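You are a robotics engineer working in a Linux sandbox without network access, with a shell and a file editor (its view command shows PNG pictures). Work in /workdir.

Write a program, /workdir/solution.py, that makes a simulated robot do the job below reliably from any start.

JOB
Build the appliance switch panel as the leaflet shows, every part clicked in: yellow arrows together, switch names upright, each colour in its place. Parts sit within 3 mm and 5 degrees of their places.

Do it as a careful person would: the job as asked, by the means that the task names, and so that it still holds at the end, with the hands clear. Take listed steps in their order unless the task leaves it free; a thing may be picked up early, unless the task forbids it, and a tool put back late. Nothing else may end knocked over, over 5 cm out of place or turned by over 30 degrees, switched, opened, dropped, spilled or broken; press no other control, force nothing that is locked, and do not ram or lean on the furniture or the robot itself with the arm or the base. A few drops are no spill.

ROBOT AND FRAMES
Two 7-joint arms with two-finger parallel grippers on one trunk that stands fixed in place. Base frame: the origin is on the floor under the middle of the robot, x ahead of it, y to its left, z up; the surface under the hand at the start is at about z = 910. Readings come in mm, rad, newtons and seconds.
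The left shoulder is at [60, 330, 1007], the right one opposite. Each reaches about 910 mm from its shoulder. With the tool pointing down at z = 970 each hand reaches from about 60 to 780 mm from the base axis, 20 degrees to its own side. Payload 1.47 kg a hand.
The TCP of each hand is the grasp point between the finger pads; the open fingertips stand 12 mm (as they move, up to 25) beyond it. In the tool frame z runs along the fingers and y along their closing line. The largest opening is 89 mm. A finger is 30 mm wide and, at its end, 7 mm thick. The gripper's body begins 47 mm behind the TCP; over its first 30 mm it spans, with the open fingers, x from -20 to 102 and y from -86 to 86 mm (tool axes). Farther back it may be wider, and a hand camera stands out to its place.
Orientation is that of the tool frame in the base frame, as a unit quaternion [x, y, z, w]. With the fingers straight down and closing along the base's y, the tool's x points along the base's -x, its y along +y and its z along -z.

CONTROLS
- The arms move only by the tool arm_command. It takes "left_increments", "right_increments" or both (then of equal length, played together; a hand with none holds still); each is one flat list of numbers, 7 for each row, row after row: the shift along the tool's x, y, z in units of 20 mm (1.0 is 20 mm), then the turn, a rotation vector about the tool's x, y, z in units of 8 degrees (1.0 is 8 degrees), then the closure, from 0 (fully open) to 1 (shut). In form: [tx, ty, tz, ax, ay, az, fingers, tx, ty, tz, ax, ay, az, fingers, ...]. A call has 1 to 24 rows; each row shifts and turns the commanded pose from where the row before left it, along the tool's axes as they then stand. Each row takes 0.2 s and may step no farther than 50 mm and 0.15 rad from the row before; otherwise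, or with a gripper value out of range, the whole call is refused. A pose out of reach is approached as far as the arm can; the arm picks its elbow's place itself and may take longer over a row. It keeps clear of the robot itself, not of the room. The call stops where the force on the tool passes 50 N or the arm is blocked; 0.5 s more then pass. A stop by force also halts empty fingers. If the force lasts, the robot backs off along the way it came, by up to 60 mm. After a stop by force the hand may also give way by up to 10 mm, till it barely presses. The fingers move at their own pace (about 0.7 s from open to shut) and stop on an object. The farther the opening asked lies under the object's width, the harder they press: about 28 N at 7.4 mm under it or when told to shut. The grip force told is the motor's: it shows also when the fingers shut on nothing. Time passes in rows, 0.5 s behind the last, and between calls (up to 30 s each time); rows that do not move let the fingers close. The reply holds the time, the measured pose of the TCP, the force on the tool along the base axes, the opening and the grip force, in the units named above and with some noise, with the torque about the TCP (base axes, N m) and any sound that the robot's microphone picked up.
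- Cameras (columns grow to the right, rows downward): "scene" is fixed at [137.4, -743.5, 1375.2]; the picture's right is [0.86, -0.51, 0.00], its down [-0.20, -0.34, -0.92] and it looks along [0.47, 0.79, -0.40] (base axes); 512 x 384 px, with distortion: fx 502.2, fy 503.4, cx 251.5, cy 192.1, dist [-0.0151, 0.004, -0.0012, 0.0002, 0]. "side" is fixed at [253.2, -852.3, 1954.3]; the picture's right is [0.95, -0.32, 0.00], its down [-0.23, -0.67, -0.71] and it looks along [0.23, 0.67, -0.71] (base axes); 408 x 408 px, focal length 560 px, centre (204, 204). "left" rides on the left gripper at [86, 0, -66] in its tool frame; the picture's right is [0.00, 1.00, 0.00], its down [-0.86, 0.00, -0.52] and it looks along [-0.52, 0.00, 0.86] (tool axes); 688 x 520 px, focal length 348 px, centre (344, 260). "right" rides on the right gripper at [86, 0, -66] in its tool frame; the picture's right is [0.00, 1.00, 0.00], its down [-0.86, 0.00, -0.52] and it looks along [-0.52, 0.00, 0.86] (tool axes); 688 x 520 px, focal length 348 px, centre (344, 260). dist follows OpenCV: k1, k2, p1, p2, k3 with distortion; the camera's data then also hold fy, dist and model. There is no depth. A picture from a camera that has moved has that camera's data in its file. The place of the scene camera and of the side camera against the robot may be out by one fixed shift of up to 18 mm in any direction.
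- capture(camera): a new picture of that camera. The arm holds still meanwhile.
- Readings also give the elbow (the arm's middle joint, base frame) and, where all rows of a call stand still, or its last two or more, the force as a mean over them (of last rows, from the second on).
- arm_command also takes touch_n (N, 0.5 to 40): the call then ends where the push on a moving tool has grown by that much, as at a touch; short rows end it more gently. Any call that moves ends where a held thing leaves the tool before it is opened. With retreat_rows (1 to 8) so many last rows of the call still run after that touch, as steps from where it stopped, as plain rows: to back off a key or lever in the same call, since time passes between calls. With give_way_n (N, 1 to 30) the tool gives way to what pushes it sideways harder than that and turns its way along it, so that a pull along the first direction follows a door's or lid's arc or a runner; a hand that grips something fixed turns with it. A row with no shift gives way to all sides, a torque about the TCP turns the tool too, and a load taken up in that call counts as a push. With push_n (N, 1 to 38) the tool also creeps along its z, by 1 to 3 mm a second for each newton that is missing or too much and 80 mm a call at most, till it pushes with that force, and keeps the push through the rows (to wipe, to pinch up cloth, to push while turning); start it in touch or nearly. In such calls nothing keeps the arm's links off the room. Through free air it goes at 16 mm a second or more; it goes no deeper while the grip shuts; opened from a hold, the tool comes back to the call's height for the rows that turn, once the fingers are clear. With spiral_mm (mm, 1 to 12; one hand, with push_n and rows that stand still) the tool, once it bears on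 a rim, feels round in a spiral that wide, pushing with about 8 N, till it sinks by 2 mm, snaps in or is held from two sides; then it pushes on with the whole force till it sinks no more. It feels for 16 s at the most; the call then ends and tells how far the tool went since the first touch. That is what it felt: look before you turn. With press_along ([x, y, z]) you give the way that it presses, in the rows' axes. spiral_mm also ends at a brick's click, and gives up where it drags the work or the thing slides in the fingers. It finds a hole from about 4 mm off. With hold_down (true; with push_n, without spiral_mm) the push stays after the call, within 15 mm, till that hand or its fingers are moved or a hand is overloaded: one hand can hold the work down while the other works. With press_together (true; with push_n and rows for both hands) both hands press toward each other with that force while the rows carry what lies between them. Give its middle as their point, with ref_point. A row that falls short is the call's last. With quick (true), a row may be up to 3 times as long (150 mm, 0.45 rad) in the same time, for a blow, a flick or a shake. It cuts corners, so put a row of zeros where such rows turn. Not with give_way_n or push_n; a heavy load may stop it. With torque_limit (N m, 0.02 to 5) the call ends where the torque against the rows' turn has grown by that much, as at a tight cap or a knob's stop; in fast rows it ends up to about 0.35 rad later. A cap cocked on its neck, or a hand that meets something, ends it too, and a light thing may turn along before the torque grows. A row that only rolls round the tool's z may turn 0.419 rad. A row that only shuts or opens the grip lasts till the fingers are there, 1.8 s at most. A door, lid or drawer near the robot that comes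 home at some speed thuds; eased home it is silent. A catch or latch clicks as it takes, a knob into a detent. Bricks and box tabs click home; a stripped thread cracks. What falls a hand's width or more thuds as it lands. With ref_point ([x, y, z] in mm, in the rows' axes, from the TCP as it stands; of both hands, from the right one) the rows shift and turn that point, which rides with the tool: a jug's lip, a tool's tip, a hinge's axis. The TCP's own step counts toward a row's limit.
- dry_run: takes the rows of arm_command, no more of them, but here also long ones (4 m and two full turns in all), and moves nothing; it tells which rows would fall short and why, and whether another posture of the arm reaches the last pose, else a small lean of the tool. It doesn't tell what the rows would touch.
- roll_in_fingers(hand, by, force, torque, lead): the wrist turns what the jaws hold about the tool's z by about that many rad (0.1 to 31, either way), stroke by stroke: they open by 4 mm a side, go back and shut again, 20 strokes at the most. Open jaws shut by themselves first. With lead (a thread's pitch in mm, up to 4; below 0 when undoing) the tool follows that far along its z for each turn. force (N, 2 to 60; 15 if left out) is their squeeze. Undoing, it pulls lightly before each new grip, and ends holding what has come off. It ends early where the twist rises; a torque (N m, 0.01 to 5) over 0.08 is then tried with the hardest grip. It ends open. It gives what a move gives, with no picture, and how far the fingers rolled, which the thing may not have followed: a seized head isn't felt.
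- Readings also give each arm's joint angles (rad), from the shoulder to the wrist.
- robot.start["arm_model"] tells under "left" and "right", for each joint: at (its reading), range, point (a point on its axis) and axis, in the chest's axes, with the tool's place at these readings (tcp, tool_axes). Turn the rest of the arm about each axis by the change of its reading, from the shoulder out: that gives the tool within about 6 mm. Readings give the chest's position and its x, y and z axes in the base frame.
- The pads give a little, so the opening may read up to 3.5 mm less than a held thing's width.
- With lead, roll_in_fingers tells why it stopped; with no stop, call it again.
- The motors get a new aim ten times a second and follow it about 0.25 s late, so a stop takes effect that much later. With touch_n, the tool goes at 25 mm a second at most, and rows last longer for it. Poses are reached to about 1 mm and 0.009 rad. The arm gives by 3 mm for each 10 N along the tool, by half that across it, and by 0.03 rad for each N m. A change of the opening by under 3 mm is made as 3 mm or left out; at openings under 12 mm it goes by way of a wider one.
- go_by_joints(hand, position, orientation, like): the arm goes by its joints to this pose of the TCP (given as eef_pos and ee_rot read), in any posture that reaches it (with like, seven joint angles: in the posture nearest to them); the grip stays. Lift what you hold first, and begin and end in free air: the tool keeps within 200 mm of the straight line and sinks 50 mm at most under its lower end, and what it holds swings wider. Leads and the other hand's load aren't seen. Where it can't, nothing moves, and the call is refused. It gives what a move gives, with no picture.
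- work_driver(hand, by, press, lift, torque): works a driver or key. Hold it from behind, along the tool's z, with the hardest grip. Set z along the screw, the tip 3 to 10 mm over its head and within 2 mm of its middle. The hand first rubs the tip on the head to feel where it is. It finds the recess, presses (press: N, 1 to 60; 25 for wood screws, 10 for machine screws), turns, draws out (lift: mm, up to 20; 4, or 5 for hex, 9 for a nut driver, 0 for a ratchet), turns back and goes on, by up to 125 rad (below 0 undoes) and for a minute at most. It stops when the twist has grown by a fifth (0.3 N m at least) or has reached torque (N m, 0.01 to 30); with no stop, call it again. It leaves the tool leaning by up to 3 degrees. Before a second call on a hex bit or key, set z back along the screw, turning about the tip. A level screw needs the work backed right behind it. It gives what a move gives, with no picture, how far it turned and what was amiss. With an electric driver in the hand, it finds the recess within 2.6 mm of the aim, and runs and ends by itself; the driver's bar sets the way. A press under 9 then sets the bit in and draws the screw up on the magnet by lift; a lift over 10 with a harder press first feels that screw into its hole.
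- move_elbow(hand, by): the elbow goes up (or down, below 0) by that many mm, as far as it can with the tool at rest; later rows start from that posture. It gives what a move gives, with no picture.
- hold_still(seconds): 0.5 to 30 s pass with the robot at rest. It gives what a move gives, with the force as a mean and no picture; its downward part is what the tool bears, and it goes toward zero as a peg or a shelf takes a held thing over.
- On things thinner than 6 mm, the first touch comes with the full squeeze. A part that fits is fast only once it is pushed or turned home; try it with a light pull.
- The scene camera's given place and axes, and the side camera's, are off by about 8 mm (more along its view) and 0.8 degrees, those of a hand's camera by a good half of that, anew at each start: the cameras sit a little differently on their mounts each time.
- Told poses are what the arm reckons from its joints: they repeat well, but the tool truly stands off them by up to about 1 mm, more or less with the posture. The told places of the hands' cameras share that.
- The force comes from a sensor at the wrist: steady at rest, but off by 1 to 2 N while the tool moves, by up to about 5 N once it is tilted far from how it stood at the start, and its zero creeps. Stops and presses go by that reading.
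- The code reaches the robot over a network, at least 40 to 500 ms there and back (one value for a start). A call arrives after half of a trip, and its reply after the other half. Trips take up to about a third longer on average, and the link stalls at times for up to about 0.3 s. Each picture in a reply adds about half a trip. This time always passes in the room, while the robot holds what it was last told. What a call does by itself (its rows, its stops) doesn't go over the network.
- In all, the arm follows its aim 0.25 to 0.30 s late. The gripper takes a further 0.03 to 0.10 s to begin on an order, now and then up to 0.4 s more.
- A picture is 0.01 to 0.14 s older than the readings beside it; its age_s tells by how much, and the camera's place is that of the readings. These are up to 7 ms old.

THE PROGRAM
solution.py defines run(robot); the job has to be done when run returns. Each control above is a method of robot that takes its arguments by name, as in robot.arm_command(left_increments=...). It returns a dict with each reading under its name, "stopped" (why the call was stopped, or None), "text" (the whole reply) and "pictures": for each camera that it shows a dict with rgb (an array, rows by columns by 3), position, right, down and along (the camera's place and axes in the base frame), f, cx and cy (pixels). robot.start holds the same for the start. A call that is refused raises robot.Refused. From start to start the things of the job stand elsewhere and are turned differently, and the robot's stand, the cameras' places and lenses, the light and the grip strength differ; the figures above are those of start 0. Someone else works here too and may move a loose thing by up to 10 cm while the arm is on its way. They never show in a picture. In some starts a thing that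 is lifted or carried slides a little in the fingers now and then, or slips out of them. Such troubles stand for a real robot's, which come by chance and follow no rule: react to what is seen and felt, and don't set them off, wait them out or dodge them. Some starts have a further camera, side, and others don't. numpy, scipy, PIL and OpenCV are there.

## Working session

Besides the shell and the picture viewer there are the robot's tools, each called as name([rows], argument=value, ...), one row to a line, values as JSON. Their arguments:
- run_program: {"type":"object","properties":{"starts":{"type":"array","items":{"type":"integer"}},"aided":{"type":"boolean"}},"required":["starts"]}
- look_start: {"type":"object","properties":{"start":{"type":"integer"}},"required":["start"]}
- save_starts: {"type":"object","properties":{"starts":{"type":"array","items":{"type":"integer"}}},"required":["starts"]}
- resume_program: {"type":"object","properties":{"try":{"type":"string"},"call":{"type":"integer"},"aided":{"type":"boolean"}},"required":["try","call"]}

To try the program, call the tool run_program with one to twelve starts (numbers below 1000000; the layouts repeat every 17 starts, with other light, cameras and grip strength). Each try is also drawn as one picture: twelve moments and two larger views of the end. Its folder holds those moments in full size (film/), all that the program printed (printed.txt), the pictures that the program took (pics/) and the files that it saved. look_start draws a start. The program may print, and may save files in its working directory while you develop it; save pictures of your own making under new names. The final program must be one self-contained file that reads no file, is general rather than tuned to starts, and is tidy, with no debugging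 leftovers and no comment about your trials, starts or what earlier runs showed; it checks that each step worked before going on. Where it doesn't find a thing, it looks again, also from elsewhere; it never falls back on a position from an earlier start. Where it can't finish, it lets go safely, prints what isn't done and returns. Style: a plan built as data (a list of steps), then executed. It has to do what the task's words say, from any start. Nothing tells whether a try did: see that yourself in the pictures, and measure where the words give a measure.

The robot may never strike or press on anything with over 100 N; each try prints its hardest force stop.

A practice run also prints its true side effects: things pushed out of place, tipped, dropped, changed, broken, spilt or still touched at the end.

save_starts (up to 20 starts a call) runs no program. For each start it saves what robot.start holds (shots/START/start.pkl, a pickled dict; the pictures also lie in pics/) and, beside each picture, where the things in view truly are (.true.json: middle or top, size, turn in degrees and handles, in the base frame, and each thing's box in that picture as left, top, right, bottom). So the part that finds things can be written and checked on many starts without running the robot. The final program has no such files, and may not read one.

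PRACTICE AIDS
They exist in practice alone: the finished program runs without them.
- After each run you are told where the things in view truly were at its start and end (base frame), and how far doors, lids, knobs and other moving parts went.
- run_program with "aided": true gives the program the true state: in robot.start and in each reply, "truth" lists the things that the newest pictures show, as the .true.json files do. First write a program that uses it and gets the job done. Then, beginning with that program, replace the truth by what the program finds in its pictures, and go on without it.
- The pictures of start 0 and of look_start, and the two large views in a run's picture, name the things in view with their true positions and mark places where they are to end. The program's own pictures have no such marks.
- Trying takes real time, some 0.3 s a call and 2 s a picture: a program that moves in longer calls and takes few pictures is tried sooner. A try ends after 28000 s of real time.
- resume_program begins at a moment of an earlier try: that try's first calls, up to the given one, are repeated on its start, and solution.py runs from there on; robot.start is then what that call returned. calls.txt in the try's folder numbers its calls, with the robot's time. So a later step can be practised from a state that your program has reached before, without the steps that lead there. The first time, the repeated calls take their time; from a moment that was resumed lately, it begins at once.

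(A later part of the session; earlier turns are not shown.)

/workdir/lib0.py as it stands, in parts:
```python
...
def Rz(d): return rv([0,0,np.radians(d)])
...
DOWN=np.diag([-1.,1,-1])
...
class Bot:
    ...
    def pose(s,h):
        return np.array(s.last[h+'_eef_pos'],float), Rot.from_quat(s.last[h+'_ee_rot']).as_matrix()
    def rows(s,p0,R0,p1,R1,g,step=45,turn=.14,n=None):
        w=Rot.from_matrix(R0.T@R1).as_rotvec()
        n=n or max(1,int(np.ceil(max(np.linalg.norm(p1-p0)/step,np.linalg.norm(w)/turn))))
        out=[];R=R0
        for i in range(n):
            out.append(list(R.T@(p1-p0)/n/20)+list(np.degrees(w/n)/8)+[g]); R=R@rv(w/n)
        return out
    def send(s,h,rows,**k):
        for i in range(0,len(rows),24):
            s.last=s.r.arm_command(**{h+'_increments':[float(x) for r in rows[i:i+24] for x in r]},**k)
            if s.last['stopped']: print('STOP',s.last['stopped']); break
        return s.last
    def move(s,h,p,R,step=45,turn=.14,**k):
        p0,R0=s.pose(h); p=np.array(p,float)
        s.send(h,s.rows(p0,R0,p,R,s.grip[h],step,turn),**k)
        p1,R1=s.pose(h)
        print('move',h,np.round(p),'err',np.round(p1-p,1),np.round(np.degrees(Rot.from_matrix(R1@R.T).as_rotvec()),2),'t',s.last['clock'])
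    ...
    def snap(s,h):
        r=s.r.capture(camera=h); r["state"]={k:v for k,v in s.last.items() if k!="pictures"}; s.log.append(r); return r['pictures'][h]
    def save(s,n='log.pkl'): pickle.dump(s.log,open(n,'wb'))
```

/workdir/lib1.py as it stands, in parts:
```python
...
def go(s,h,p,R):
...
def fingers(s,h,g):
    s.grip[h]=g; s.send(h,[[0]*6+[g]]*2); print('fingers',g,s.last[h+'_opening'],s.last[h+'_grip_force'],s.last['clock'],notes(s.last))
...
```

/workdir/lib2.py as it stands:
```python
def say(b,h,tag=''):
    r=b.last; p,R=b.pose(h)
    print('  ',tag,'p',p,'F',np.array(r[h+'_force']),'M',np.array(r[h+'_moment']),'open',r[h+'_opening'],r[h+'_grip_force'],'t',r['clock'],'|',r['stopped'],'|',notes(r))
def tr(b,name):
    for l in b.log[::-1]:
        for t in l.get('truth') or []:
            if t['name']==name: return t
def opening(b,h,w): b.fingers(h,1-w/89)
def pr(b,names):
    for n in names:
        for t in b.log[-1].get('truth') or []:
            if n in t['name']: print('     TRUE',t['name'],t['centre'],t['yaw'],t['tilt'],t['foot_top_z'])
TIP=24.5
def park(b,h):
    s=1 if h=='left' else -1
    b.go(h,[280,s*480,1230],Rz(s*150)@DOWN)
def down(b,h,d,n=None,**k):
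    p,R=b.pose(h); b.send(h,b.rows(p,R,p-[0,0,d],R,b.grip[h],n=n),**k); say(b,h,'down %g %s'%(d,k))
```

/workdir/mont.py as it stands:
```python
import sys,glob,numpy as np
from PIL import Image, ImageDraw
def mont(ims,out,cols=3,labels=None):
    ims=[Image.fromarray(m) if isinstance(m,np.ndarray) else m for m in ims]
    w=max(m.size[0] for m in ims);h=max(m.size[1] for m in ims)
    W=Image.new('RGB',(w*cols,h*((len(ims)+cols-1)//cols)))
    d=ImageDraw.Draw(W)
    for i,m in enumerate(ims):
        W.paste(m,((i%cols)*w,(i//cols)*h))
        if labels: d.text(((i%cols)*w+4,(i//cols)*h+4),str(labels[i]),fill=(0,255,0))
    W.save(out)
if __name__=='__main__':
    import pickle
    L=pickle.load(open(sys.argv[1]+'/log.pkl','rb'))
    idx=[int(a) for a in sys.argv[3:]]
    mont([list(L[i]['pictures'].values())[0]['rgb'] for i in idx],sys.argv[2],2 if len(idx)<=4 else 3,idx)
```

```bash
cd /workdir; head -20 runs/010_start8/printed.txt; cat runs/010_start8/calls.txt | cut -c1-150; python3 mont.py runs/010_start8 v/a.png 0 1 2 3 5 6
```

```text
go right [ 280. -480. 1230.] d 507 err [-0.3 -0.7  0.2] [0.19 0.17 0.02] dq [-0.01  0.    0.   -0.    0.    0.   -0.01] q [-0.37 -0.54 -0.13  1.75 -0.07  1.93 -1.02] dt 2.6 None
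fingers 0.4382022471910112 49.9 0.0 4.1 []
go left [ 520.  178. 1020.] d 485 err [-0.1  0.4 -0.5] [ 0.24  0.09 -0.01] dq [ 0.03 -0.02 -0.04  0.    0.02 -0.   -0.02] q [-1.07  0.15  1.46  1.86 -0.15  1.27 -1.07] dt 3.5 None
     TRUE grid frame [520.0, 178.0, 935.0] -86.0 0 [933.0, 938.0]
     TRUE back box block [598.0, -30.0, 961.0] -70.0 0 [919.0, 1004.0]
move left [520. 178. 952.] err [-0.7 -0.8  0.4] [-0.07 -0.25 -0.01] t 9.2
    p [519.3 177.2 951.9] F [0.3 0.2 0.1] M [-0.02  0.04  0.  ] open 49.9 0.1 t 9.2 | None | []
fingers 1 32.6 27.9 10.8 []
    p [520.1 176.7 952. ] F [-0.3  0.1  1.4] M [0.12 0.1  0.02] open 32.6 27.9 t 10.8 | None | []
     TRUE grid frame [520.0, 177.0, 935.0] -86.0 0 [933.0, 938.0]
move left [ 520.  178. 1070.] err [ 0.2  0.6 -0.2] [-0.09  0.24 -0.01] t 12.4
    p [ 520.2  178.6 1069.8] F [ 0.1 -0.5 -0.6] M [ 0.07  0.02 -0.01] open 32.6 28.4 t 12.4 | None | []
NO IK left [ 598.  -30. 1070.] 649.9706413854061
     TRUE grid frame [520.0, 179.0, 1053.0] -86.0 0 [1050.0, 1056.0]
     TRUE back box block [598.0, -30.0, 961.0] -70.0 0 [919.0, 1004.0]
move left [ 598.  -30. 1028.] err [0.9 0.3 0.3] [ 0.03 -0.16 -0.05] t 14.8
     TRUE grid frame [598.0, -30.0, 1010.0] -70.0 0 [1007.0, 1013.0]
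     TRUE back box block [598.0, -30.0, 961.0] -70.0 0 [919.0, 1004.0]
   down 1 {} p [ 598.6  -29.8 1026.4] F [ 0.   0.1 -0.6] M [0. 0. 0.] open 32.6 28.0 t 16.0 | None | []
   down 1 {} p [ 598.3  -29.7 1025. ] F [ 0.  -0.2 -0.8] M [0.03 0.01 0.01] open 32.6 28.3 t 17.0 | None | []
1 2.6 s go_by_joints
2 4.1 s arm_command
3 7.6 s go_by_joints
4 7.8 s capture
5 9.2 s arm_command
6 10.8 s arm_command
7 11.0 s capture
8 12.4 s arm_command
9 12.6 s capture
10 14.8 s arm_command
11 14.9 s capture
12 16.0 s arm_command
13 17.0 s arm_command
14 17.9 s arm_command
15 18.9 s arm_command
16 19.8 s arm_command
17 20.8 s arm_command
18 21.7 s arm_command
19 22.7 s arm_command
20 23.6 s arm_command
21 24.6 s arm_command
22 25.5 s arm_command
23 26.5 s arm_command
24 27.5 s arm_command
25 28.4 s arm_command
26 28.6 s capture
27 31.1 s arm_command
28 31.3 s capture
29 33.6 s arm_command
30 34.9 s arm_command
31 35.1 s capture
```

View /workdir/v/a.png

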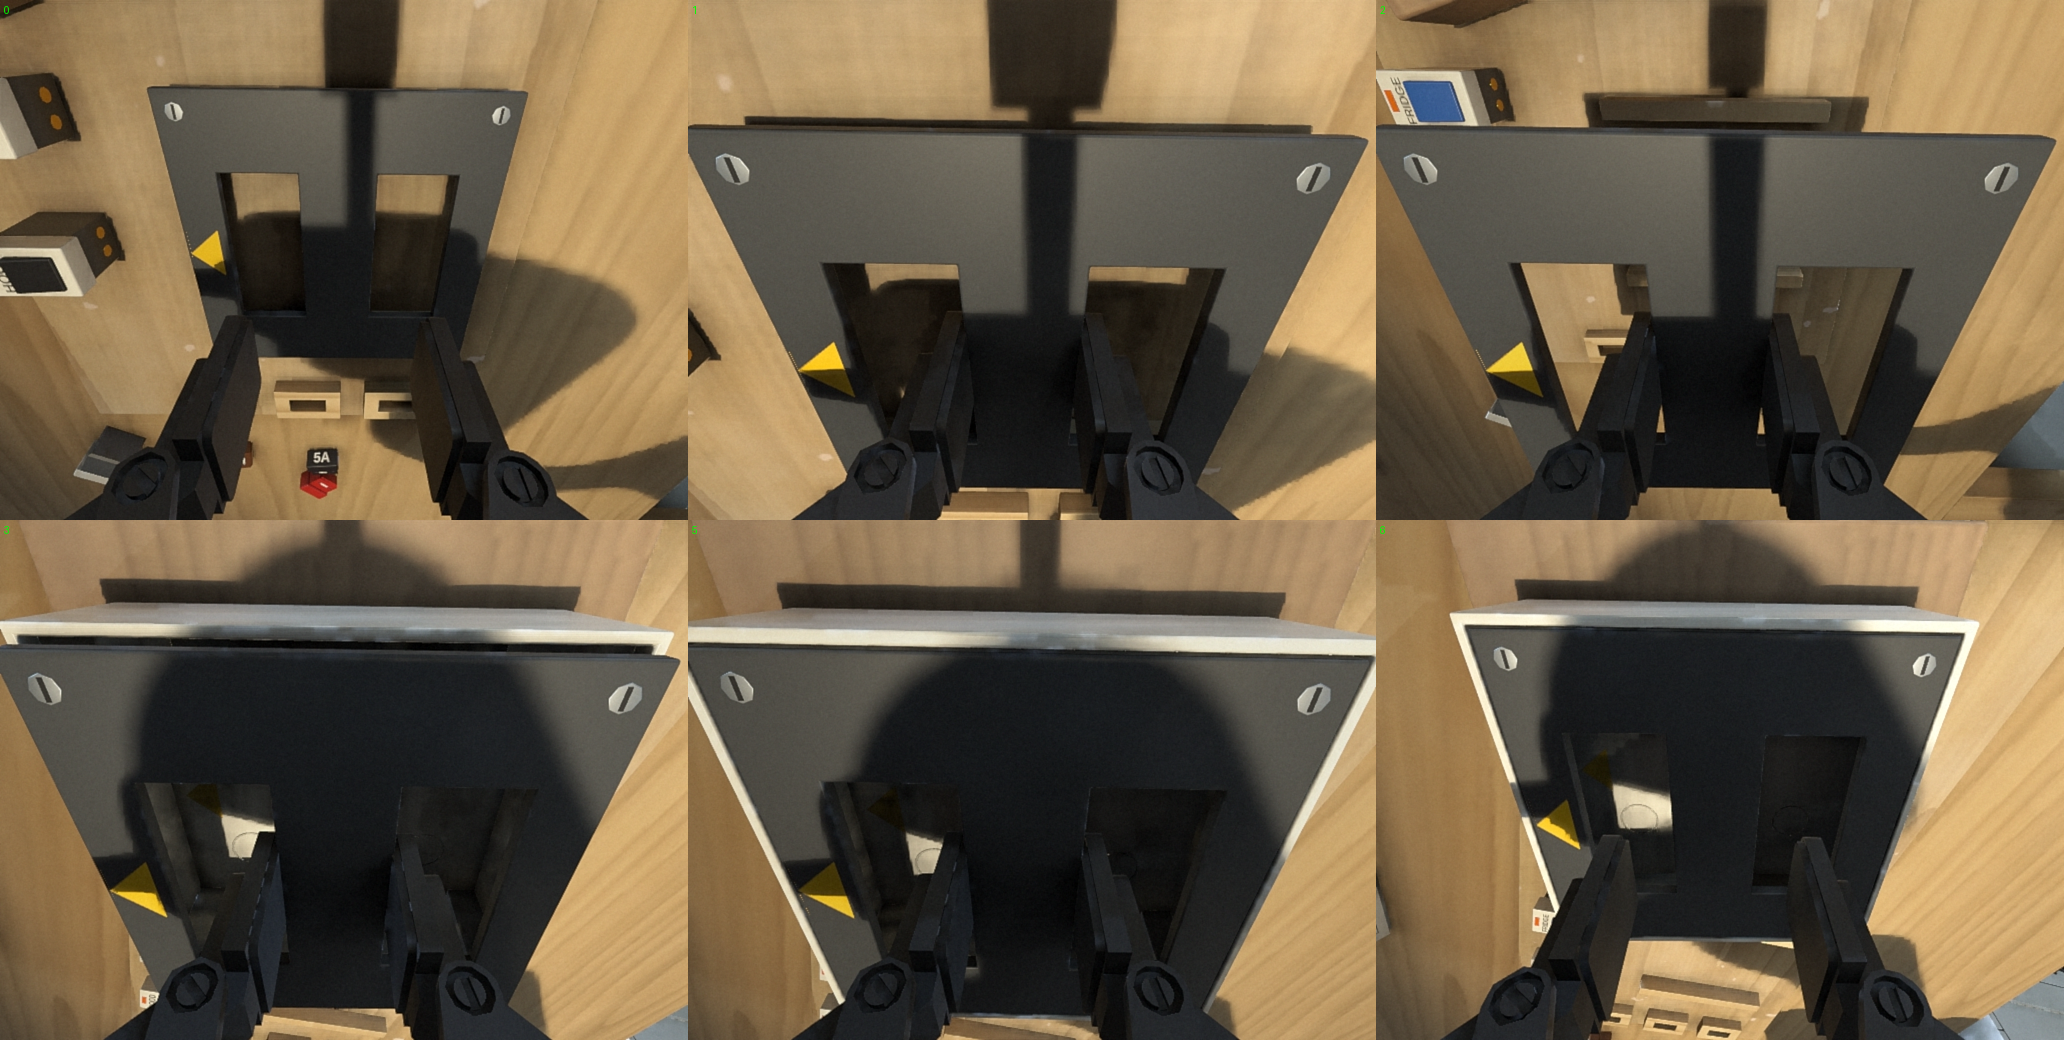

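```bash
cd /workdir; cat >> lib2.py <<'EOF'
def fine(b,h,p,R,n=4,tol=.35):
    p=np.array(p,float)
    for i in range(n):
        p0,R0=b.pose(h)
        if np.linalg.norm(p0-p)<tol: break
        b.send(h,b.rows(p0,R0,p,R,b.grip[h]))
    p1,R1=b.pose(h); print('fine',i,p,'err',p1-p,np.degrees(Rot.from_matrix(R1@R.T).as_rotvec()))
BOX=np.array([598,-30,1004.]); BR=Rz(-70)
def slot(x,y,z=0): return BOX+BR@[x,y,z]
EOF
cat > e2.py <<'EOF'
def run(robot):
    b=Bot(robot); b.grip['left']=.44
    park(b,'left'); h='right'
    opening(b,h,60)
    R=Rz(-86+180)@DOWN
    p=np.array([674,-178,956-8+TIP])
    b.go(h,p+[0,0,40],R) or b.go(h,p+[0,0,40],Rz(-86)@DOWN); R=b.pose(h)[1]; b.snap(h)
    fine(b,h,p,R); b.fingers(h,1); say(b,h); b.snap(h); pr(b,['fuse module'])
    b.move(h,p+[-20,0,100],R)
    R=Rz(16)@R
    z=10.5-8+TIP
    b.go(h,slot(0,-33,z+35),R); b.snap(h); pr(b,['fuse module'])
    for x,y in ((0,0),(0,1),(0,2),(0,3),(0,4),(0,-1),(0,-2),(0,-3),(26,0),(27,0),(28,0),(29,0),(-26,0),(-27,0),(-28,0)):
        fine(b,h,slot(x,-33+y,z+30),R)
        down(b,h,14,n=7,touch_n=8); print('      rel',BR.T@(b.pose(h)[0]-slot(0,-33,z)),BR.T@b.last[h+'_force'])
        b.move(h,slot(x,-33+y,z+33),R)
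    fine(b,h,slot(0,-33,z+30),R); b.snap(h)
    down(b,h,20,n=7,touch_n=8); b.snap(h)
    opening(b,h,50); b.snap(h); pr(b,['fuse module'])
    down(b,h,-25); b.fingers(h,1); R=Rz(-90)@R
    b.go(h,slot(0,-33,45),R) ; fine(b,h,slot(0,-33,45),R); b.snap(h)
    down(b,h,14,n=7,touch_n=3)
    for f in (6,10,14,18,22,26,30,34,38):
        b.send(h,[[0]*6+[1]]*6,push_n=f); say(b,h,'push %d'%f)
    down(b,h,-70); b.snap(h);pr(b,['fuse module'])
    b.save()
EOF
cat lib0.py kin_.py lib1.py lib2.py e2.py > solution.py
```

```text
(no output)
```

resume_program(try="runs/010_start8", call=30, aided=true)

```text
start 8: the program ran to its end; ended at 197 s after 127 calls; force stops 1, the hardest at 69 N; side effects: none; picture: runs/011_start8/film.png
truly, at the start (base frame, mm): back box block middle [598.0, -30.0, 961.0], turned -70.0 degrees; grid frame middle [520.0, 178.0, 935.0], turned -86.0 degrees; red switch module middle [688.0, 391.0, 922.0], turned -120.0 degrees; blue switch module middle [654.0, 126.0, 939.0], turned -86.0 degrees; black switch module middle [650.0, 186.0, 939.0], turned -86.0 degrees; fuse module middle [674.0, -178.0, 937.0], turned -86.0 degrees; fuse module middle [737.0, -220.0, 928.0], turned 4.0 degrees; fuse module middle [565.0, -355.0, 931.0], turned -106.0 degrees; face plate middle [548.0, -246.0, 938.0], turned -86.0 degrees; brown fuse carrier middle [590.0, 391.0, 917.0], turned 179.0 degrees; black fuse carrier middle [517.0, 397.0, 917.0], turned 100.0 degrees; red fuse carrier middle [520.0, 428.0, 917.0], turned -134.0 degrees; switch parts board middle [574.0, -29.0, 921.0], turned -86.0 degrees
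truly, at the end (base frame, mm): back box block middle [597.0, -30.0, 961.0], turned -70.0 degrees; grid frame middle [597.0, -30.0, 1002.0], turned -70.0 degrees; red switch module middle [688.0, 391.0, 922.0], turned -120.0 degrees; blue switch module middle [654.0, 127.0, 939.0], turned -86.0 degrees; black switch module middle [650.0, 186.0, 939.0], turned -86.0 degrees; fuse module middle [566.0, -41.0, 997.0], turned -68.0 degrees; fuse module middle [738.0, -220.0, 928.0], turned 4.0 degrees; fuse module middle [565.0, -355.0, 931.0], turned -106.0 degrees; face plate middle [548.0, -246.0, 938.0], turned -86.0 degrees; brown fuse carrier middle [590.0, 391.0, 917.0], turned 179.0 degrees; black fuse carrier middle [517.0, 397.0, 917.0], turned 100.0 degrees; red fuse carrier middle [520.0, 428.0, 917.0], turned -134.0 degrees; switch parts board middle [574.0, -29.0, 921.0], turned -86.0 degrees; switch leaflet middle [909.0, 49.0, 1043.0], turned -87.0 degrees
gs are from after the stop); the commanded pose is now the measured one
fine 3 [ 566.99  -41.29 1049.  ] err [ 0.11 -0.21  0.2 ] [-0.31  0.16 -0.05]
STOP stopped in row 7 (right hand): the force on the tool changed by as much as was asked; the commanded pose now lies on the row's line, as far along as the tool got
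   down 14 {'touch_n': 3} p [ 566.9  -40.6 1039.3] F [-0.6  0.1  0.5] M [-0.03 -0.08  0.  ] open 0.0 22.4 t 177.7 | stopped in row 7 (right hand): the force on the tool changed by as much as was asked; the commanded pose now lies on the row's line, as far along as the tool got | ['stops so far: 1, the hardest at 69 N', "stopped in row 7 (right hand): the force on the tool changed by as much as was asked; the commanded pose now lies on the row's line, as far along as the tool got"]
   push 6 p [ 566.9  -40.6 1039.2] F [-1.1 -0.9  5. ] M [-0.03 -0.04  0.02] open 0.0 22.3 t 179.7 | None | ['stops so far: 1, the hardest at 69 N']
   push 10 p [ 566.8  -40.7 1039.2] F [-1.7 -2.   9.7] M [-0.08  0.02  0.05] open 0.0 22.5 t 181.6 | None | ['stops so far: 1, the hardest at 69 N']
   push 14 p [ 566.8  -40.6 1039.2] F [-2.  -2.8 14.4] M [-0.12  0.1   0.06] open 0.0 21.8 t 183.6 | None | ['stops so far: 1, the hardest at 69 N']
   push 18 p [ 566.8  -40.6 1039.2] F [-2.4 -3.7 18.9] M [-0.16  0.18  0.07] open 0.0 22.1 t 185.6 | None | ['stops so far: 1, the hardest at 69 N']
   push 22 p [ 566.9  -40.6 1039.2] F [-2.7 -4.2 22. ] M [-0.21  0.23  0.06] open 0.0 22.0 t 187.5 | None | ['stops so far: 1, the hardest at 69 N']
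   push 26 p [ 567.   -40.5 1039.1] F [-3.3 -4.9 25. ] M [-0.22  0.23  0.07] open 0.0 22.2 t 189.5 | None | ['stops so far: 1, the hardest at 69 N']
   push 30 p [ 567.1  -40.5 1039.1] F [-3.3 -5.6 29.5] M [-0.27  0.32  0.09] open 0.0 20.9 t 191.4 | None | ['stops so far: 1, the hardest at 69 N']
   push 34 p [ 567.2  -40.5 1039.1] F [-3.7 -6.5 34.3] M [-0.31  0.39  0.09] open 0.0 21.9 t 193.4 | None | ['stops so far: 1, the hardest at 69 N']
   push 38 p [ 567.3  -40.5 1039.1] F [-1.7 -5.2 38.3] M [-0.34  0.47  0.07] open 0.0 21.9 t 195.3 | None | ['stops so far: 1, the hardest at 69 N']
   down -70 {} p [ 568.   -41.3 1084. ] F [-0.2  0.1 -0.1] M [-0.02 -0.04  0.  ] open 0.0 22.5 t 196.5 | None | ['stops so far: 1, the hardest at 69 N']
     TRUE fuse module [566.0, -41.0, 997.0] -68.0 0 [978.0, 1015.0]
     TRUE fuse module [738.0, -220.0, 928.0] 4.0 79 [909.0, 946.0]
     TRUE fuse module [565.0, -355.0, 931.0] -106.0 90 [919.0, 944.0]
```

```bash
cd /workdir; cat runs/011*/printed.txt | cut -c1-220 | grep -v '^move'
```

```text
go left [ 280.  480. 1230.] d 507 err [ 0.5 -0.5  0.7] [-0.14 -0.08 -0.02] dq [-0.  0.  0. -0.  0.  0.  0.] q [-0.37 -0.54 -0.13  1.75 -0.07  1.93 -1.02] dt 3.3 None
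fingers 0.3258426966292135 60.2 0.1 39.8 []
go right [ 674. -178. 1012.] d 611 err [0.  0.2 0.1] [ 0.08 -0.08 -0.03] dq [ 0.02 -0.   -0.03  0.    0.02 -0.   -0.01] q [ 0.07  0.61  0.28  1.09 -0.16  1.47  1.82] dt 4.3 None
fine 3 [ 674.  -178.   972.5] err [0.2 0.1 0.2] [0. 0. 0.]
fingers 1 38.1 28.1 48.8 []
    p [ 674.3 -177.9  972.5] F [-0.1  0.3  0. ] M [-0.03 -0.01  0.  ] open 38.1 28.1 t 48.8 | None | []
     TRUE fuse module [674.0, -178.0, 938.0] -86.0 0 [919.0, 956.0]
     TRUE fuse module [737.0, -220.0, 928.0] 4.0 79 [909.0, 946.0]
     TRUE fuse module [565.0, -355.0, 931.0] -106.0 90 [919.0, 944.0]
go right [ 567.  -41. 1066.] d 592 err [ 1.  -0.7  0.6] [ 0.06  0.08 -0.18] dq [ 0.    0.   -0.01 -0.01  0.    0.01  0.  ] q [ 0.24  0.41  0.38  1.24 -0.15  1.51  1.83] dt 2.1 None
     TRUE fuse module [568.0, -42.0, 1031.0] -70.0 0 [1013.0, 1050.0]
     TRUE fuse module [737.0, -220.0, 928.0] 4.0 79 [909.0, 946.0]
     TRUE fuse module [565.0, -355.0, 931.0] -106.0 90 [919.0, 944.0]
fine 3 [ 566.99  -41.29 1061.  ] err [0.21 0.39 0.  ] [-0.39 -0.16  0.39]
   down 14 {'touch_n': 8} p [ 566.9  -41.2 1047.5] F [-0.4  0.2  0.1] M [-0.03 -0.05  0.01] open 38.1 27.9 t 60.4 | None | []
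      rel [-0.11 -0.06 16.5 ] [-0.32 -0.31  0.1 ]
fine 3 [ 567.93  -40.94 1061.  ] err [ 0.17 -0.06  0.1 ] [-0.04  0.15 -0.28]
STOP stopped in row 7 (right hand): the force on the tool changed by as much as was asked; the commanded pose now lies on the row's line, as far along as the tool got
   down 14 {'touch_n': 8} p [ 567.4  -42.  1054.8] F [ 0.  -0.4 -0.4] M [0.04 0.01 0.  ] open 38.1 27.5 t 67.4 | stopped in row 7 (right hand): the force on the tool changed by as much as was asked; the commanded pose no
      rel [ 0.81  0.14 23.8 ] [ 0.38 -0.14 -0.4 ]
fine 3 [ 568.87  -40.6  1061.  ] err [-0.37  0.   -1.  ] [ 0.02 -0.17  0.23]
STOP stopped in row 6 (right hand): the force on the tool changed by as much as was asked; the commanded pose now lies on the row's line, as far along as the tool got
   down 14 {'touch_n': 8} p [ 568.2  -40.6 1057. ] F [-0.7 -0.1  0.3] M [-0.01 -0.03  0.  ] open 38.1 27.7 t 74.0 | stopped in row 6 (right hand): the force on the tool changed by as much as was asked; the commanded pose
      rel [-0.23  1.37 26.  ] [-0.15 -0.69  0.3 ]
fine 3 [ 569.81  -40.26 1061.  ] err [-0.01  0.26 -1.1 ] [ 0.31  0.04 -0.34]
STOP stopped in row 6 (right hand): the force on the tool changed by as much as was asked; the commanded pose now lies on the row's line, as far along as the tool got
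   down 14 {'touch_n': 8} p [ 569.5  -40.  1057.7] F [-0.4  0.2  0.2] M [-0.03 -0.03 -0.01] open 38.1 27.8 t 80.7 | stopped in row 6 (right hand): the force on the tool changed by as much as was asked; the commanded pose
      rel [-0.35  2.8  26.7 ] [-0.32 -0.31  0.2 ]
fine 3 [ 570.75  -39.92 1061.  ] err [-0.15  0.82 -0.1 ] [ 0.1   0.33 -0.34]
STOP stopped in row 6 (right hand): the force on the tool changed by as much as was asked; the commanded pose now lies on the row's line, as far along as the tool got
   down 14 {'touch_n': 8} p [ 570.3  -39.1 1057.8] F [-0.4  0.2  0.7] M [-0.06 -0.06 -0.01] open 38.1 28.0 t 87.6 | stopped in row 6 (right hand): the force on the tool changed by as much as was asked; the commanded pose
      rel [-0.92  3.86 26.8 ] [-0.32 -0.31  0.7 ]
fine 3 [ 566.05  -41.63 1061.  ] err [-0.05 -0.27  0.  ] [-0.05 -0.27 -0.5 ]
   down 14 {'touch_n': 8} p [ 566.2  -41.9 1047.4] F [1.8 1.3 0.5] M [ 0.06 -0.1   0.02] open 38.1 28.0 t 93.5 | None | []
      rel [ 0.31 -0.95 16.4 ] [-0.61  2.14  0.5 ]
fine 3 [ 565.11  -41.97 1061.  ] err [-0.01 -1.03  0.  ] [0.22 0.11 0.14]
   down 14 {'touch_n': 8} p [ 566.2  -42.3 1048.1] F [3.5 1.5 0.9] M [ 0.   -0.05 -0.04] open 38.1 27.6 t 100.6 | None | []
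      rel [ 0.68 -1.09 17.1 ] [-0.21  3.8   0.9 ]
fine 2 [ 564.17  -42.31 1061.  ] err [-0.17  0.21  0.1 ] [ 0.34 -0.12  0.14]
   down 14 {'touch_n': 8} p [ 565.2  -42.  1045.9] F [ 1.3  0.8 -0.5] M [ 0.   -0.08  0.01] open 38.1 28.4 t 105.8 | None | []
      rel [ 0.06 -1.93 14.9 ] [-0.31  1.5  -0.5 ]
fine 3 [ 575.88  -65.72 1061.  ] err [-0.18 -0.08  1.4 ] [-0.1   0.05 -0.18]
STOP stopped in row 7 (right hand): the force on the tool changed by as much as was asked; the commanded pose now lies on the row's line, as far along as the tool got
   down 14 {'touch_n': 8} p [ 576.   -65.6 1057.8] F [-0.2  0.   0.6] M [ 0.01 -0.04  0.  ] open 38.1 27.5 t 113.0 | stopped in row 7 (right hand): the force on the tool changed by as much as was asked; the commanded pos
      rel [25.93  0.15 26.8 ] [-0.07 -0.19  0.6 ]
fine 3 [ 576.22  -66.66 1061.  ] err [-0.12  0.96  0.1 ] [-0.36  0.09  0.39]
STOP stopped in row 6 (right hand): the force on the tool changed by as much as was asked; the commanded pose now lies on the row's line, as far along as the tool got
   down 14 {'touch_n': 8} p [ 576.5  -65.3 1057.7] F [-0.2  0.   0.1] M [-0.01 -0.04  0.  ] open 38.1 27.7 t 119.7 | stopped in row 6 (right hand): the force on the tool changed by as much as was asked; the commanded pos
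      rel [25.82  0.72 26.7 ] [-0.07 -0.19  0.1 ]
fine 3 [ 576.57  -67.6  1061.  ] err [-0.07  0.1   0.3 ] [ 0.11 -0.24 -0.18]
STOP stopped in row 6 (right hand): the force on the tool changed by as much as was asked; the commanded pose now lies on the row's line, as far along as the tool got
   down 14 {'touch_n': 8} p [ 576.4  -67.3 1058.3] F [-0.3  0.   0.3] M [-0.02 -0.02  0.  ] open 38.1 28.5 t 125.5 | stopped in row 6 (right hand): the force on the tool changed by as much as was asked; the commanded pos
      rel [27.66 -0.05 27.3 ] [-0.1  -0.28  0.3 ]
fine 3 [ 576.91  -68.54 1061.  ] err [0.09 0.34 0.3 ] [ 0.05 -0.33  0.39]
STOP stopped in row 6 (right hand): the force on the tool changed by as much as was asked; the commanded pose now lies on the row's line, as far along as the tool got
   down 14 {'touch_n': 8} p [ 577.   -68.3 1058.4] F [-0.3 -0.1  0.4] M [-0.03 -0.01  0.  ] open 38.1 28.2 t 132.1 | stopped in row 6 (right hand): the force on the tool changed by as much as was asked; the commanded pos
      rel [28.81  0.17 27.4 ] [-0.01 -0.32  0.4 ]
fine 3 [ 558.1   -16.85 1061.  ] err [-0.2   0.15  0.4 ] [ 0.11 -0.24 -0.18]
STOP stopped in row 7 (right hand): the force on the tool changed by as much as was asked; the commanded pose now lies on the row's line, as far along as the tool got
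   down 14 {'touch_n': 8} p [ 557.6  -17.2 1056.5] F [-0.7 -0.4 -0.1] M [-0.08 -0.02  0.  ] open 38.1 28.0 t 139.4 | stopped in row 7 (right hand): the force on the tool changed by as much as was asked; the commanded pos
      rel [-25.85  -0.59  25.5 ] [ 0.14 -0.79 -0.1 ]
fine 3 [ 557.76  -15.91 1061.  ] err [-0.16 -0.09  0.3 ] [0.44 0.23 0.3 ]
STOP stopped in row 6 (right hand): the force on the tool changed by as much as was asked; the commanded pose now lies on the row's line, as far along as the tool got
   down 14 {'touch_n': 8} p [ 557.7  -16.5 1057. ] F [-0.5 -0.1  0.2] M [-0.07 -0.02  0.  ] open 38.1 28.6 t 146.1 | stopped in row 6 (right hand): the force on the tool changed by as much as was asked; the commanded pos
      rel [-26.47  -0.25  26.  ] [-0.08 -0.5   0.2 ]
fine 3 [ 557.41  -14.98 1061.  ] err [ 0.29 -0.92 -0.3 ] [-0.07 -0.11 -0.18]
STOP stopped in row 6 (right hand): the force on the tool changed by as much as was asked; the commanded pose now lies on the row's line, as far along as the tool got
   down 14 {'touch_n': 8} p [ 557.   -15.4 1058.3] F [-0.3  0.2  0.1] M [-0.04 -0.01  0.  ] open 38.1 27.9 t 152.8 | stopped in row 6 (right hand): the force on the tool changed by as much as was asked; the commanded pos
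      rel [-27.74  -0.53  27.3 ] [-0.29 -0.21  0.1 ]
fine 3 [ 566.99  -41.29 1061.  ] err [-0.49  0.79 -0.1 ] [-0.07 -0.11  0.39]
STOP stopped in row 5 (right hand): the force on the tool changed by as much as was asked; the commanded pose now lies on the row's line, as far along as the tool got
   down 20 {'touch_n': 8} p [ 565.9  -40.8 1056.8] F [-0.9  0.1  0.5] M [-0.06 -0.02 -0.01] open 38.1 28.2 t 160.0 | stopped in row 5 (right hand): the force on the tool changed by as much as was asked; the commanded pos
fingers 0.4382022471910112 50.6 0.0 161.6 []
     TRUE fuse module [566.0, -41.0, 998.0] -69.0 0 [979.0, 1016.0]
     TRUE fuse module [737.0, -220.0, 928.0] 4.0 79 [909.0, 946.0]
     TRUE fuse module [565.0, -355.0, 931.0] -106.0 90 [919.0, 944.0]
   down -25 {} p [ 567.   -40.8 1081.9] F [-0.1  0.4  0.2] M [-0.06 -0.01 -0.01] open 50.6 0.0 t 163.1 | None | []
fingers 1 0.0 22.2 164.6 []
go right [ 567.  -41. 1049.] d 590 err [-6.6  8.1 -9.5] [  -4.36   -2.7  -131.19] dq [ 0.31 -0.2  -0.56 -0.05  0.33 -0.05  2.13] q [-0.28  0.75  1.35  1.26 -0.74  1.65 -2.57] dt 3.6 stopped (right hand): the force on the
fine 3 [ 566.99  -41.29 1049.  ] err [ 0.11 -0.21  0.2 ] [-0.31  0.16 -0.05]
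STOP stopped in row 7 (right hand): the force on the tool changed by as much as was asked; the commanded pose now lies on the row's line, as far along as the tool got
   down 14 {'touch_n': 3} p [ 566.9  -40.6 1039.3] F [-0.6  0.1  0.5] M [-0.03 -0.08  0.  ] open 0.0 22.4 t 177.7 | stopped in row 7 (right hand): the force on the tool changed by as much as was asked; the commanded pose
   push 6 p [ 566.9  -40.6 1039.2] F [-1.1 -0.9  5. ] M [-0.03 -0.04  0.02] open 0.0 22.3 t 179.7 | None | ['stops so far: 1, the hardest at 69 N']
   push 10 p [ 566.8  -40.7 1039.2] F [-1.7 -2.   9.7] M [-0.08  0.02  0.05] open 0.0 22.5 t 181.6 | None | ['stops so far: 1, the hardest at 69 N']
   push 14 p [ 566.8  -40.6 1039.2] F [-2.  -2.8 14.4] M [-0.12  0.1   0.06] open 0.0 21.8 t 183.6 | None | ['stops so far: 1, the hardest at 69 N']
   push 18 p [ 566.8  -40.6 1039.2] F [-2.4 -3.7 18.9] M [-0.16  0.18  0.07] open 0.0 22.1 t 185.6 | None | ['stops so far: 1, the hardest at 69 N']
   push 22 p [ 566.9  -40.6 1039.2] F [-2.7 -4.2 22. ] M [-0.21  0.23  0.06] open 0.0 22.0 t 187.5 | None | ['stops so far: 1, the hardest at 69 N']
   push 26 p [ 567.   -40.5 1039.1] F [-3.3 -4.9 25. ] M [-0.22  0.23  0.07] open 0.0 22.2 t 189.5 | None | ['stops so far: 1, the hardest at 69 N']
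   push 30 p [ 567.1  -40.5 1039.1] F [-3.3 -5.6 29.5] M [-0.27  0.32  0.09] open 0.0 20.9 t 191.4 | None | ['stops so far: 1, the hardest at 69 N']
   push 34 p [ 567.2  -40.5 1039.1] F [-3.7 -6.5 34.3] M [-0.31  0.39  0.09] open 0.0 21.9 t 193.4 | None | ['stops so far: 1, the hardest at 69 N']
   push 38 p [ 567.3  -40.5 1039.1] F [-1.7 -5.2 38.3] M [-0.34  0.47  0.07] open 0.0 21.9 t 195.3 | None | ['stops so far: 1, the hardest at 69 N']
   down -70 {} p [ 568.   -41.3 1084. ] F [-0.2  0.1 -0.1] M [-0.02 -0.04  0.  ] open 0.0 22.5 t 196.5 | None | ['stops so far: 1, the hardest at 69 N']
     TRUE fuse module [566.0, -41.0, 997.0] -68.0 0 [978.0, 1015.0]
     TRUE fuse module [738.0, -220.0, 928.0] 4.0 79 [909.0, 946.0]
     TRUE fuse module [565.0, -355.0, 931.0] -106.0 90 [919.0, 944.0]
```

```bash
cd /workdir; python3 mont.py runs/011_start8 v/a.png 0 1 3 4 5 7; sed -n 28,48p runs/011_start8/calls.txt | tr '\n' ';'
```

```text
28 31.3 s capture;29 33.6 s arm_command;30 34.9 s arm_command;31 38.2 s go_by_joints;32 39.8 s arm_command;33 44.1 s go_by_joints;34 44.2 s capture;35 45.3 s arm_command;36 46.3 s arm_command;37 47.2 s arm_command;38 48.8 s arm_command;39 49.0 s capture;40 51.2 s arm_command;41 53.3 s go_by_joints;42 53.5 s capture;43 55.4 s arm_command;44 56.3 s arm_command;45 57.3 s arm_command;46 58.2 s arm_command;47 60.4 s arm_command;48 61.3 s arm_command;
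```

View /workdir/v/a.png

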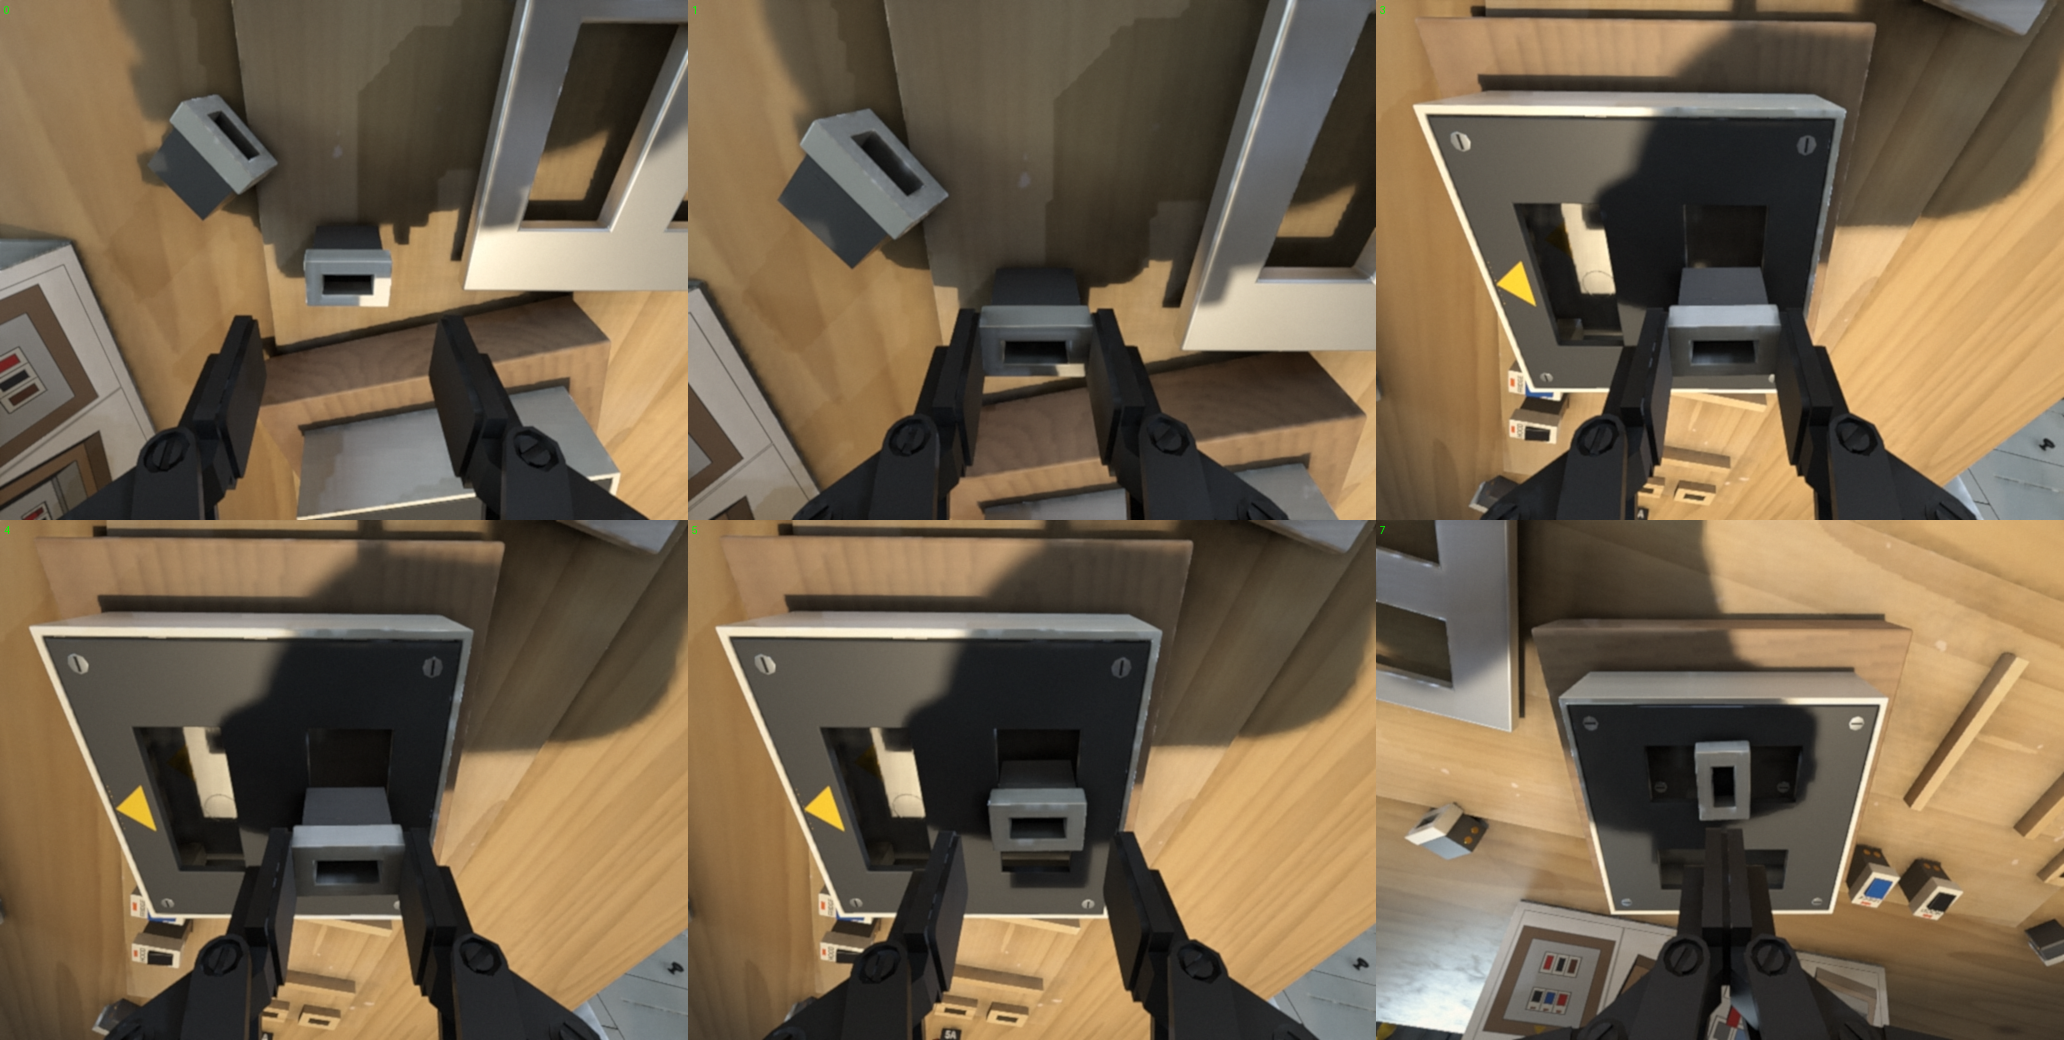

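```bash
cd /workdir; sed -i "s/'|',r\['stopped'\],'|',notes(r))/'|',(r['stopped'] or '')[:40],'|',[x[:200] for x in notes(r) if not x.startswith('stop')])/" lib2.py; sed -i "s/print('STOP',s.last\['stopped'\]); break/break/" lib0.py
cat > e3.py <<'EOF'
def run(robot):
    b=Bot(robot); h='right'; b.grip[h]=1
    R=Rz(-70+180)@DOWN
    z=10.5-8+TIP
    def rel(): print('      rel',BR.T@(b.pose(h)[0]-slot(0,-33,z)),BR.T@b.last[h+'_force'])
    fine(b,h,slot(2.5,-33+1.8,z+30),R)
    b.send(h,[[0]*6+[1]]*20,push_n=8); say(b,h,'push'); rel()
    b.snap(h); pr(b,['fuse module'])
    opening(b,h,46); b.snap(h); pr(b,['fuse module'])
    b.move(h,slot(2,-33,10.5+TIP+10),R); opening(b,h,29); fine(b,h,slot(2,-33,10.5+TIP+5),R)
    for f in (3,6,9,12,15,18,22,26,30,34,38):
        b.send(h,[[0]*6+[b.grip[h]]]*6,push_n=f); say(b,h,'push %d'%f)
    down(b,h,-70); b.snap(h);pr(b,['fuse module'])
    b.save()
EOF
cat lib0.py kin_.py lib1.py lib2.py e3.py > solution.py
```

```text
(no output)
```

resume_program(try="runs/011_start8", call=42, aided=true)

```text
start 8: the program ran to its end; ended at 96 s after 27 calls; force stops 0; side effects: none; picture: runs/012_start8/film.png
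truly, at the start (base frame, mm): back box block middle [598.0, -30.0, 961.0], turned -70.0 degrees; grid frame middle [520.0, 178.0, 935.0], turned -86.0 degrees; red switch module middle [688.0, 391.0, 922.0], turned -120.0 degrees; blue switch module middle [654.0, 126.0, 939.0], turned -86.0 degrees; black switch module middle [650.0, 186.0, 939.0], turned -86.0 degrees; fuse module middle [674.0, -178.0, 937.0], turned -86.0 degrees; fuse module middle [737.0, -220.0, 928.0], turned 4.0 degrees; fuse module middle [565.0, -355.0, 931.0], turned -106.0 degrees; face plate middle [548.0, -246.0, 938.0], turned -86.0 degrees; brown fuse carrier middle [590.0, 391.0, 917.0], turned 179.0 degrees; black fuse carrier middle [517.0, 397.0, 917.0], turned 100.0 degrees; red fuse carrier middle [520.0, 428.0, 917.0], turned -134.0 degrees; switch parts board middle [574.0, -29.0, 921.0], turned -86.0 degrees
truly, at the end (base frame, mm): back box block middle [601.0, -28.0, 961.0], turned -70.0 degrees; grid frame middle [601.0, -28.0, 1002.0], turned -70.0 degrees; red switch module middle [688.0, 391.0, 922.0], turned -120.0 degrees; blue switch module middle [654.0, 127.0, 939.0], turned -86.0 degrees; black switch module middle [650.0, 187.0, 939.0], turned -86.0 degrees; fuse module middle [568.0, -42.0, 1012.0], turned -70.0 degrees; fuse module middle [738.0, -220.0, 928.0], turned 4.0 degrees; fuse module middle [566.0, -355.0, 931.0], turned -106.0 degrees; face plate middle [548.0, -246.0, 938.0], turned -86.0 degrees; brown fuse carrier middle [590.0, 391.0, 917.0], turned 179.0 degrees; black fuse carrier middle [517.0, 397.0, 917.0], turned 100.0 degrees; red fuse carrier middle [520.0, 428.0, 917.0], turned -134.0 degrees; switch parts board middle [574.0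, -29.0, 921.0], turned -86.0 degrees; switch leaflet middle [909.0, 49.0, 1043.0], turned -87.0 degrees
fine 3 [ 569.54  -43.02 1061.  ] err [0.96 0.02 0.2 ] [ 0.24 -0.45 -0.05]
   push p [ 570.4  -42.7 1057.4] F [-2.1 -0.9  7.8] M [-0.13 -0.06 -0.03] open 38.1 27.8 t 63.0 |  | []
      rel [ 2.49  2.72 26.4 ] [ 0.13 -2.28  7.8 ]
     TRUE fuse module [571.0, -42.0, 1022.0] -70.0 1 [1003.0, 1041.0]
     TRUE fuse module [737.0, -220.0, 928.0] 4.0 79 [909.0, 946.0]
     TRUE fuse module [565.0, -355.0, 931.0] -106.0 90 [919.0, 944.0]
fingers 0.4831460674157303 46.4 0.0 65.1 []
     TRUE fuse module [565.0, -43.0, 1012.0] -70.0 42 [986.0, 1038.0]
     TRUE fuse module [737.0, -220.0, 928.0] 4.0 79 [909.0, 946.0]
     TRUE fuse module [565.0, -355.0, 931.0] -106.0 90 [919.0, 944.0]
move right [ 568.  -43. 1049.] err [-0.5 -0.7 -6.5] [-0.19  0.13 -0.05] t 66.5
fingers 0.6741573033707865 30.1 1.2 67.9 []
fine 3 [ 567.67  -43.17 1044.  ] err [0.03 0.17 0.8 ] [ 0.    0.   -0.05]
   push 3 p [ 567.6  -43.  1044.9] F [-5.6 -2.5  3.2] M [-0.11  0.19  0.01] open 30.7 3.9 t 73.6 |  | []
   push 6 p [ 567.7  -42.9 1044.8] F [-5.6 -2.8  5.7] M [-0.12  0.24  0.02] open 30.7 3.6 t 75.5 |  | []
   push 9 p [ 568.   -42.9 1044.8] F [-6.5 -3.4  8.4] M [-0.15  0.31  0.03] open 30.7 4.4 t 77.5 |  | []
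   push 12 p [ 567.9  -42.9 1044.8] F [-5.8 -2.8 11.6] M [-0.17  0.33  0.03] open 30.7 3.6 t 79.4 |  | []
   push 15 p [ 568.   -42.8 1044.8] F [-6.1 -3.1 15.2] M [-0.2   0.41  0.03] open 30.7 4.1 t 81.4 |  | []
   push 18 p [ 568.1  -42.8 1044.9] F [-6.7 -3.6 17.8] M [-0.2   0.43  0.03] open 31.4 4.0 t 83.3 |  | []
   push 22 p [ 568.2  -42.7 1044.8] F [-7.2 -4.1 21.8] M [-0.23  0.54  0.04] open 31.4 5.3 t 85.3 |  | []
   push 26 p [ 568.4  -42.6 1044.8] F [-8.  -4.6 25.6] M [-0.28  0.61  0.04] open 31.7 6.3 t 87.3 |  | []
   push 30 p [ 568.9  -42.4 1044.7] F [-8.8 -5.5 30.9] M [-0.3   0.74  0.04] open 32.0 7.1 t 89.2 |  | []
   push 34 p [ 568.7  -42.4 1044.6] F [-9.3 -5.3 34.3] M [-0.33  0.78  0.02] open 32.0 7.0 t 91.4 |  | []
   push 38 p [ 567.5  -42.7 1043.9] F [-13.3  -8.5  37.8] M [-0.33  0.86  0.01] open 32.3 10.0 t 93.4 |  | []
   down -70 {} p [ 569.5  -41.8 1085.8] F [-0.1 -0.2 -0.2] M [ 0.04 -0.01  0.  ] open 29.1 0.1 t 95.1 |  | []
     TRUE fuse module [568.0, -42.0, 1012.0] -70.0 44 [985.0, 1038.0]
     TRUE fuse module [738.0, -220.0, 928.0] 4.0 79 [909.0, 946.0]
     TRUE fuse module [566.0, -355.0, 931.0] -106.0 90 [919.0, 944.0]
```

```bash
cd /workdir; cat runs/012*/printed.txt | cut -c1-260 | grep -v '^move' | head -24
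```

```text
fine 3 [ 569.54  -43.02 1061.  ] err [0.96 0.02 0.2 ] [ 0.24 -0.45 -0.05]
   push p [ 570.4  -42.7 1057.4] F [-2.1 -0.9  7.8] M [-0.13 -0.06 -0.03] open 38.1 27.8 t 63.0 |  | []
      rel [ 2.49  2.72 26.4 ] [ 0.13 -2.28  7.8 ]
     TRUE fuse module [571.0, -42.0, 1022.0] -70.0 1 [1003.0, 1041.0]
     TRUE fuse module [737.0, -220.0, 928.0] 4.0 79 [909.0, 946.0]
     TRUE fuse module [565.0, -355.0, 931.0] -106.0 90 [919.0, 944.0]
fingers 0.4831460674157303 46.4 0.0 65.1 []
     TRUE fuse module [565.0, -43.0, 1012.0] -70.0 42 [986.0, 1038.0]
     TRUE fuse module [737.0, -220.0, 928.0] 4.0 79 [909.0, 946.0]
     TRUE fuse module [565.0, -355.0, 931.0] -106.0 90 [919.0, 944.0]
fingers 0.6741573033707865 30.1 1.2 67.9 []
fine 3 [ 567.67  -43.17 1044.  ] err [0.03 0.17 0.8 ] [ 0.    0.   -0.05]
   push 3 p [ 567.6  -43.  1044.9] F [-5.6 -2.5  3.2] M [-0.11  0.19  0.01] open 30.7 3.9 t 73.6 |  | []
   push 6 p [ 567.7  -42.9 1044.8] F [-5.6 -2.8  5.7] M [-0.12  0.24  0.02] open 30.7 3.6 t 75.5 |  | []
   push 9 p [ 568.   -42.9 1044.8] F [-6.5 -3.4  8.4] M [-0.15  0.31  0.03] open 30.7 4.4 t 77.5 |  | []
   push 12 p [ 567.9  -42.9 1044.8] F [-5.8 -2.8 11.6] M [-0.17  0.33  0.03] open 30.7 3.6 t 79.4 |  | []
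   push 15 p [ 568.   -42.8 1044.8] F [-6.1 -3.1 15.2] M [-0.2   0.41  0.03] open 30.7 4.1 t 81.4 |  | []
   push 18 p [ 568.1  -42.8 1044.9] F [-6.7 -3.6 17.8] M [-0.2   0.43  0.03] open 31.4 4.0 t 83.3 |  | []
   push 22 p [ 568.2  -42.7 1044.8] F [-7.2 -4.1 21.8] M [-0.23  0.54  0.04] open 31.4 5.3 t 85.3 |  | []
   push 26 p [ 568.4  -42.6 1044.8] F [-8.  -4.6 25.6] M [-0.28  0.61  0.04] open 31.7 6.3 t 87.3 |  | []
   push 30 p [ 568.9  -42.4 1044.7] F [-8.8 -5.5 30.9] M [-0.3   0.74  0.04] open 32.0 7.1 t 89.2 |  | []
   push 34 p [ 568.7  -42.4 1044.6] F [-9.3 -5.3 34.3] M [-0.33  0.78  0.02] open 32.0 7.0 t 91.4 |  | []
   push 38 p [ 567.5  -42.7 1043.9] F [-13.3  -8.5  37.8] M [-0.33  0.86  0.01] open 32.3 10.0 t 93.4 |  | []
   down -70 {} p [ 569.5  -41.8 1085.8] F [-0.1 -0.2 -0.2] M [ 0.04 -0.01  0.  ] open 29.1 0.1 t 95.1 |  | []
```

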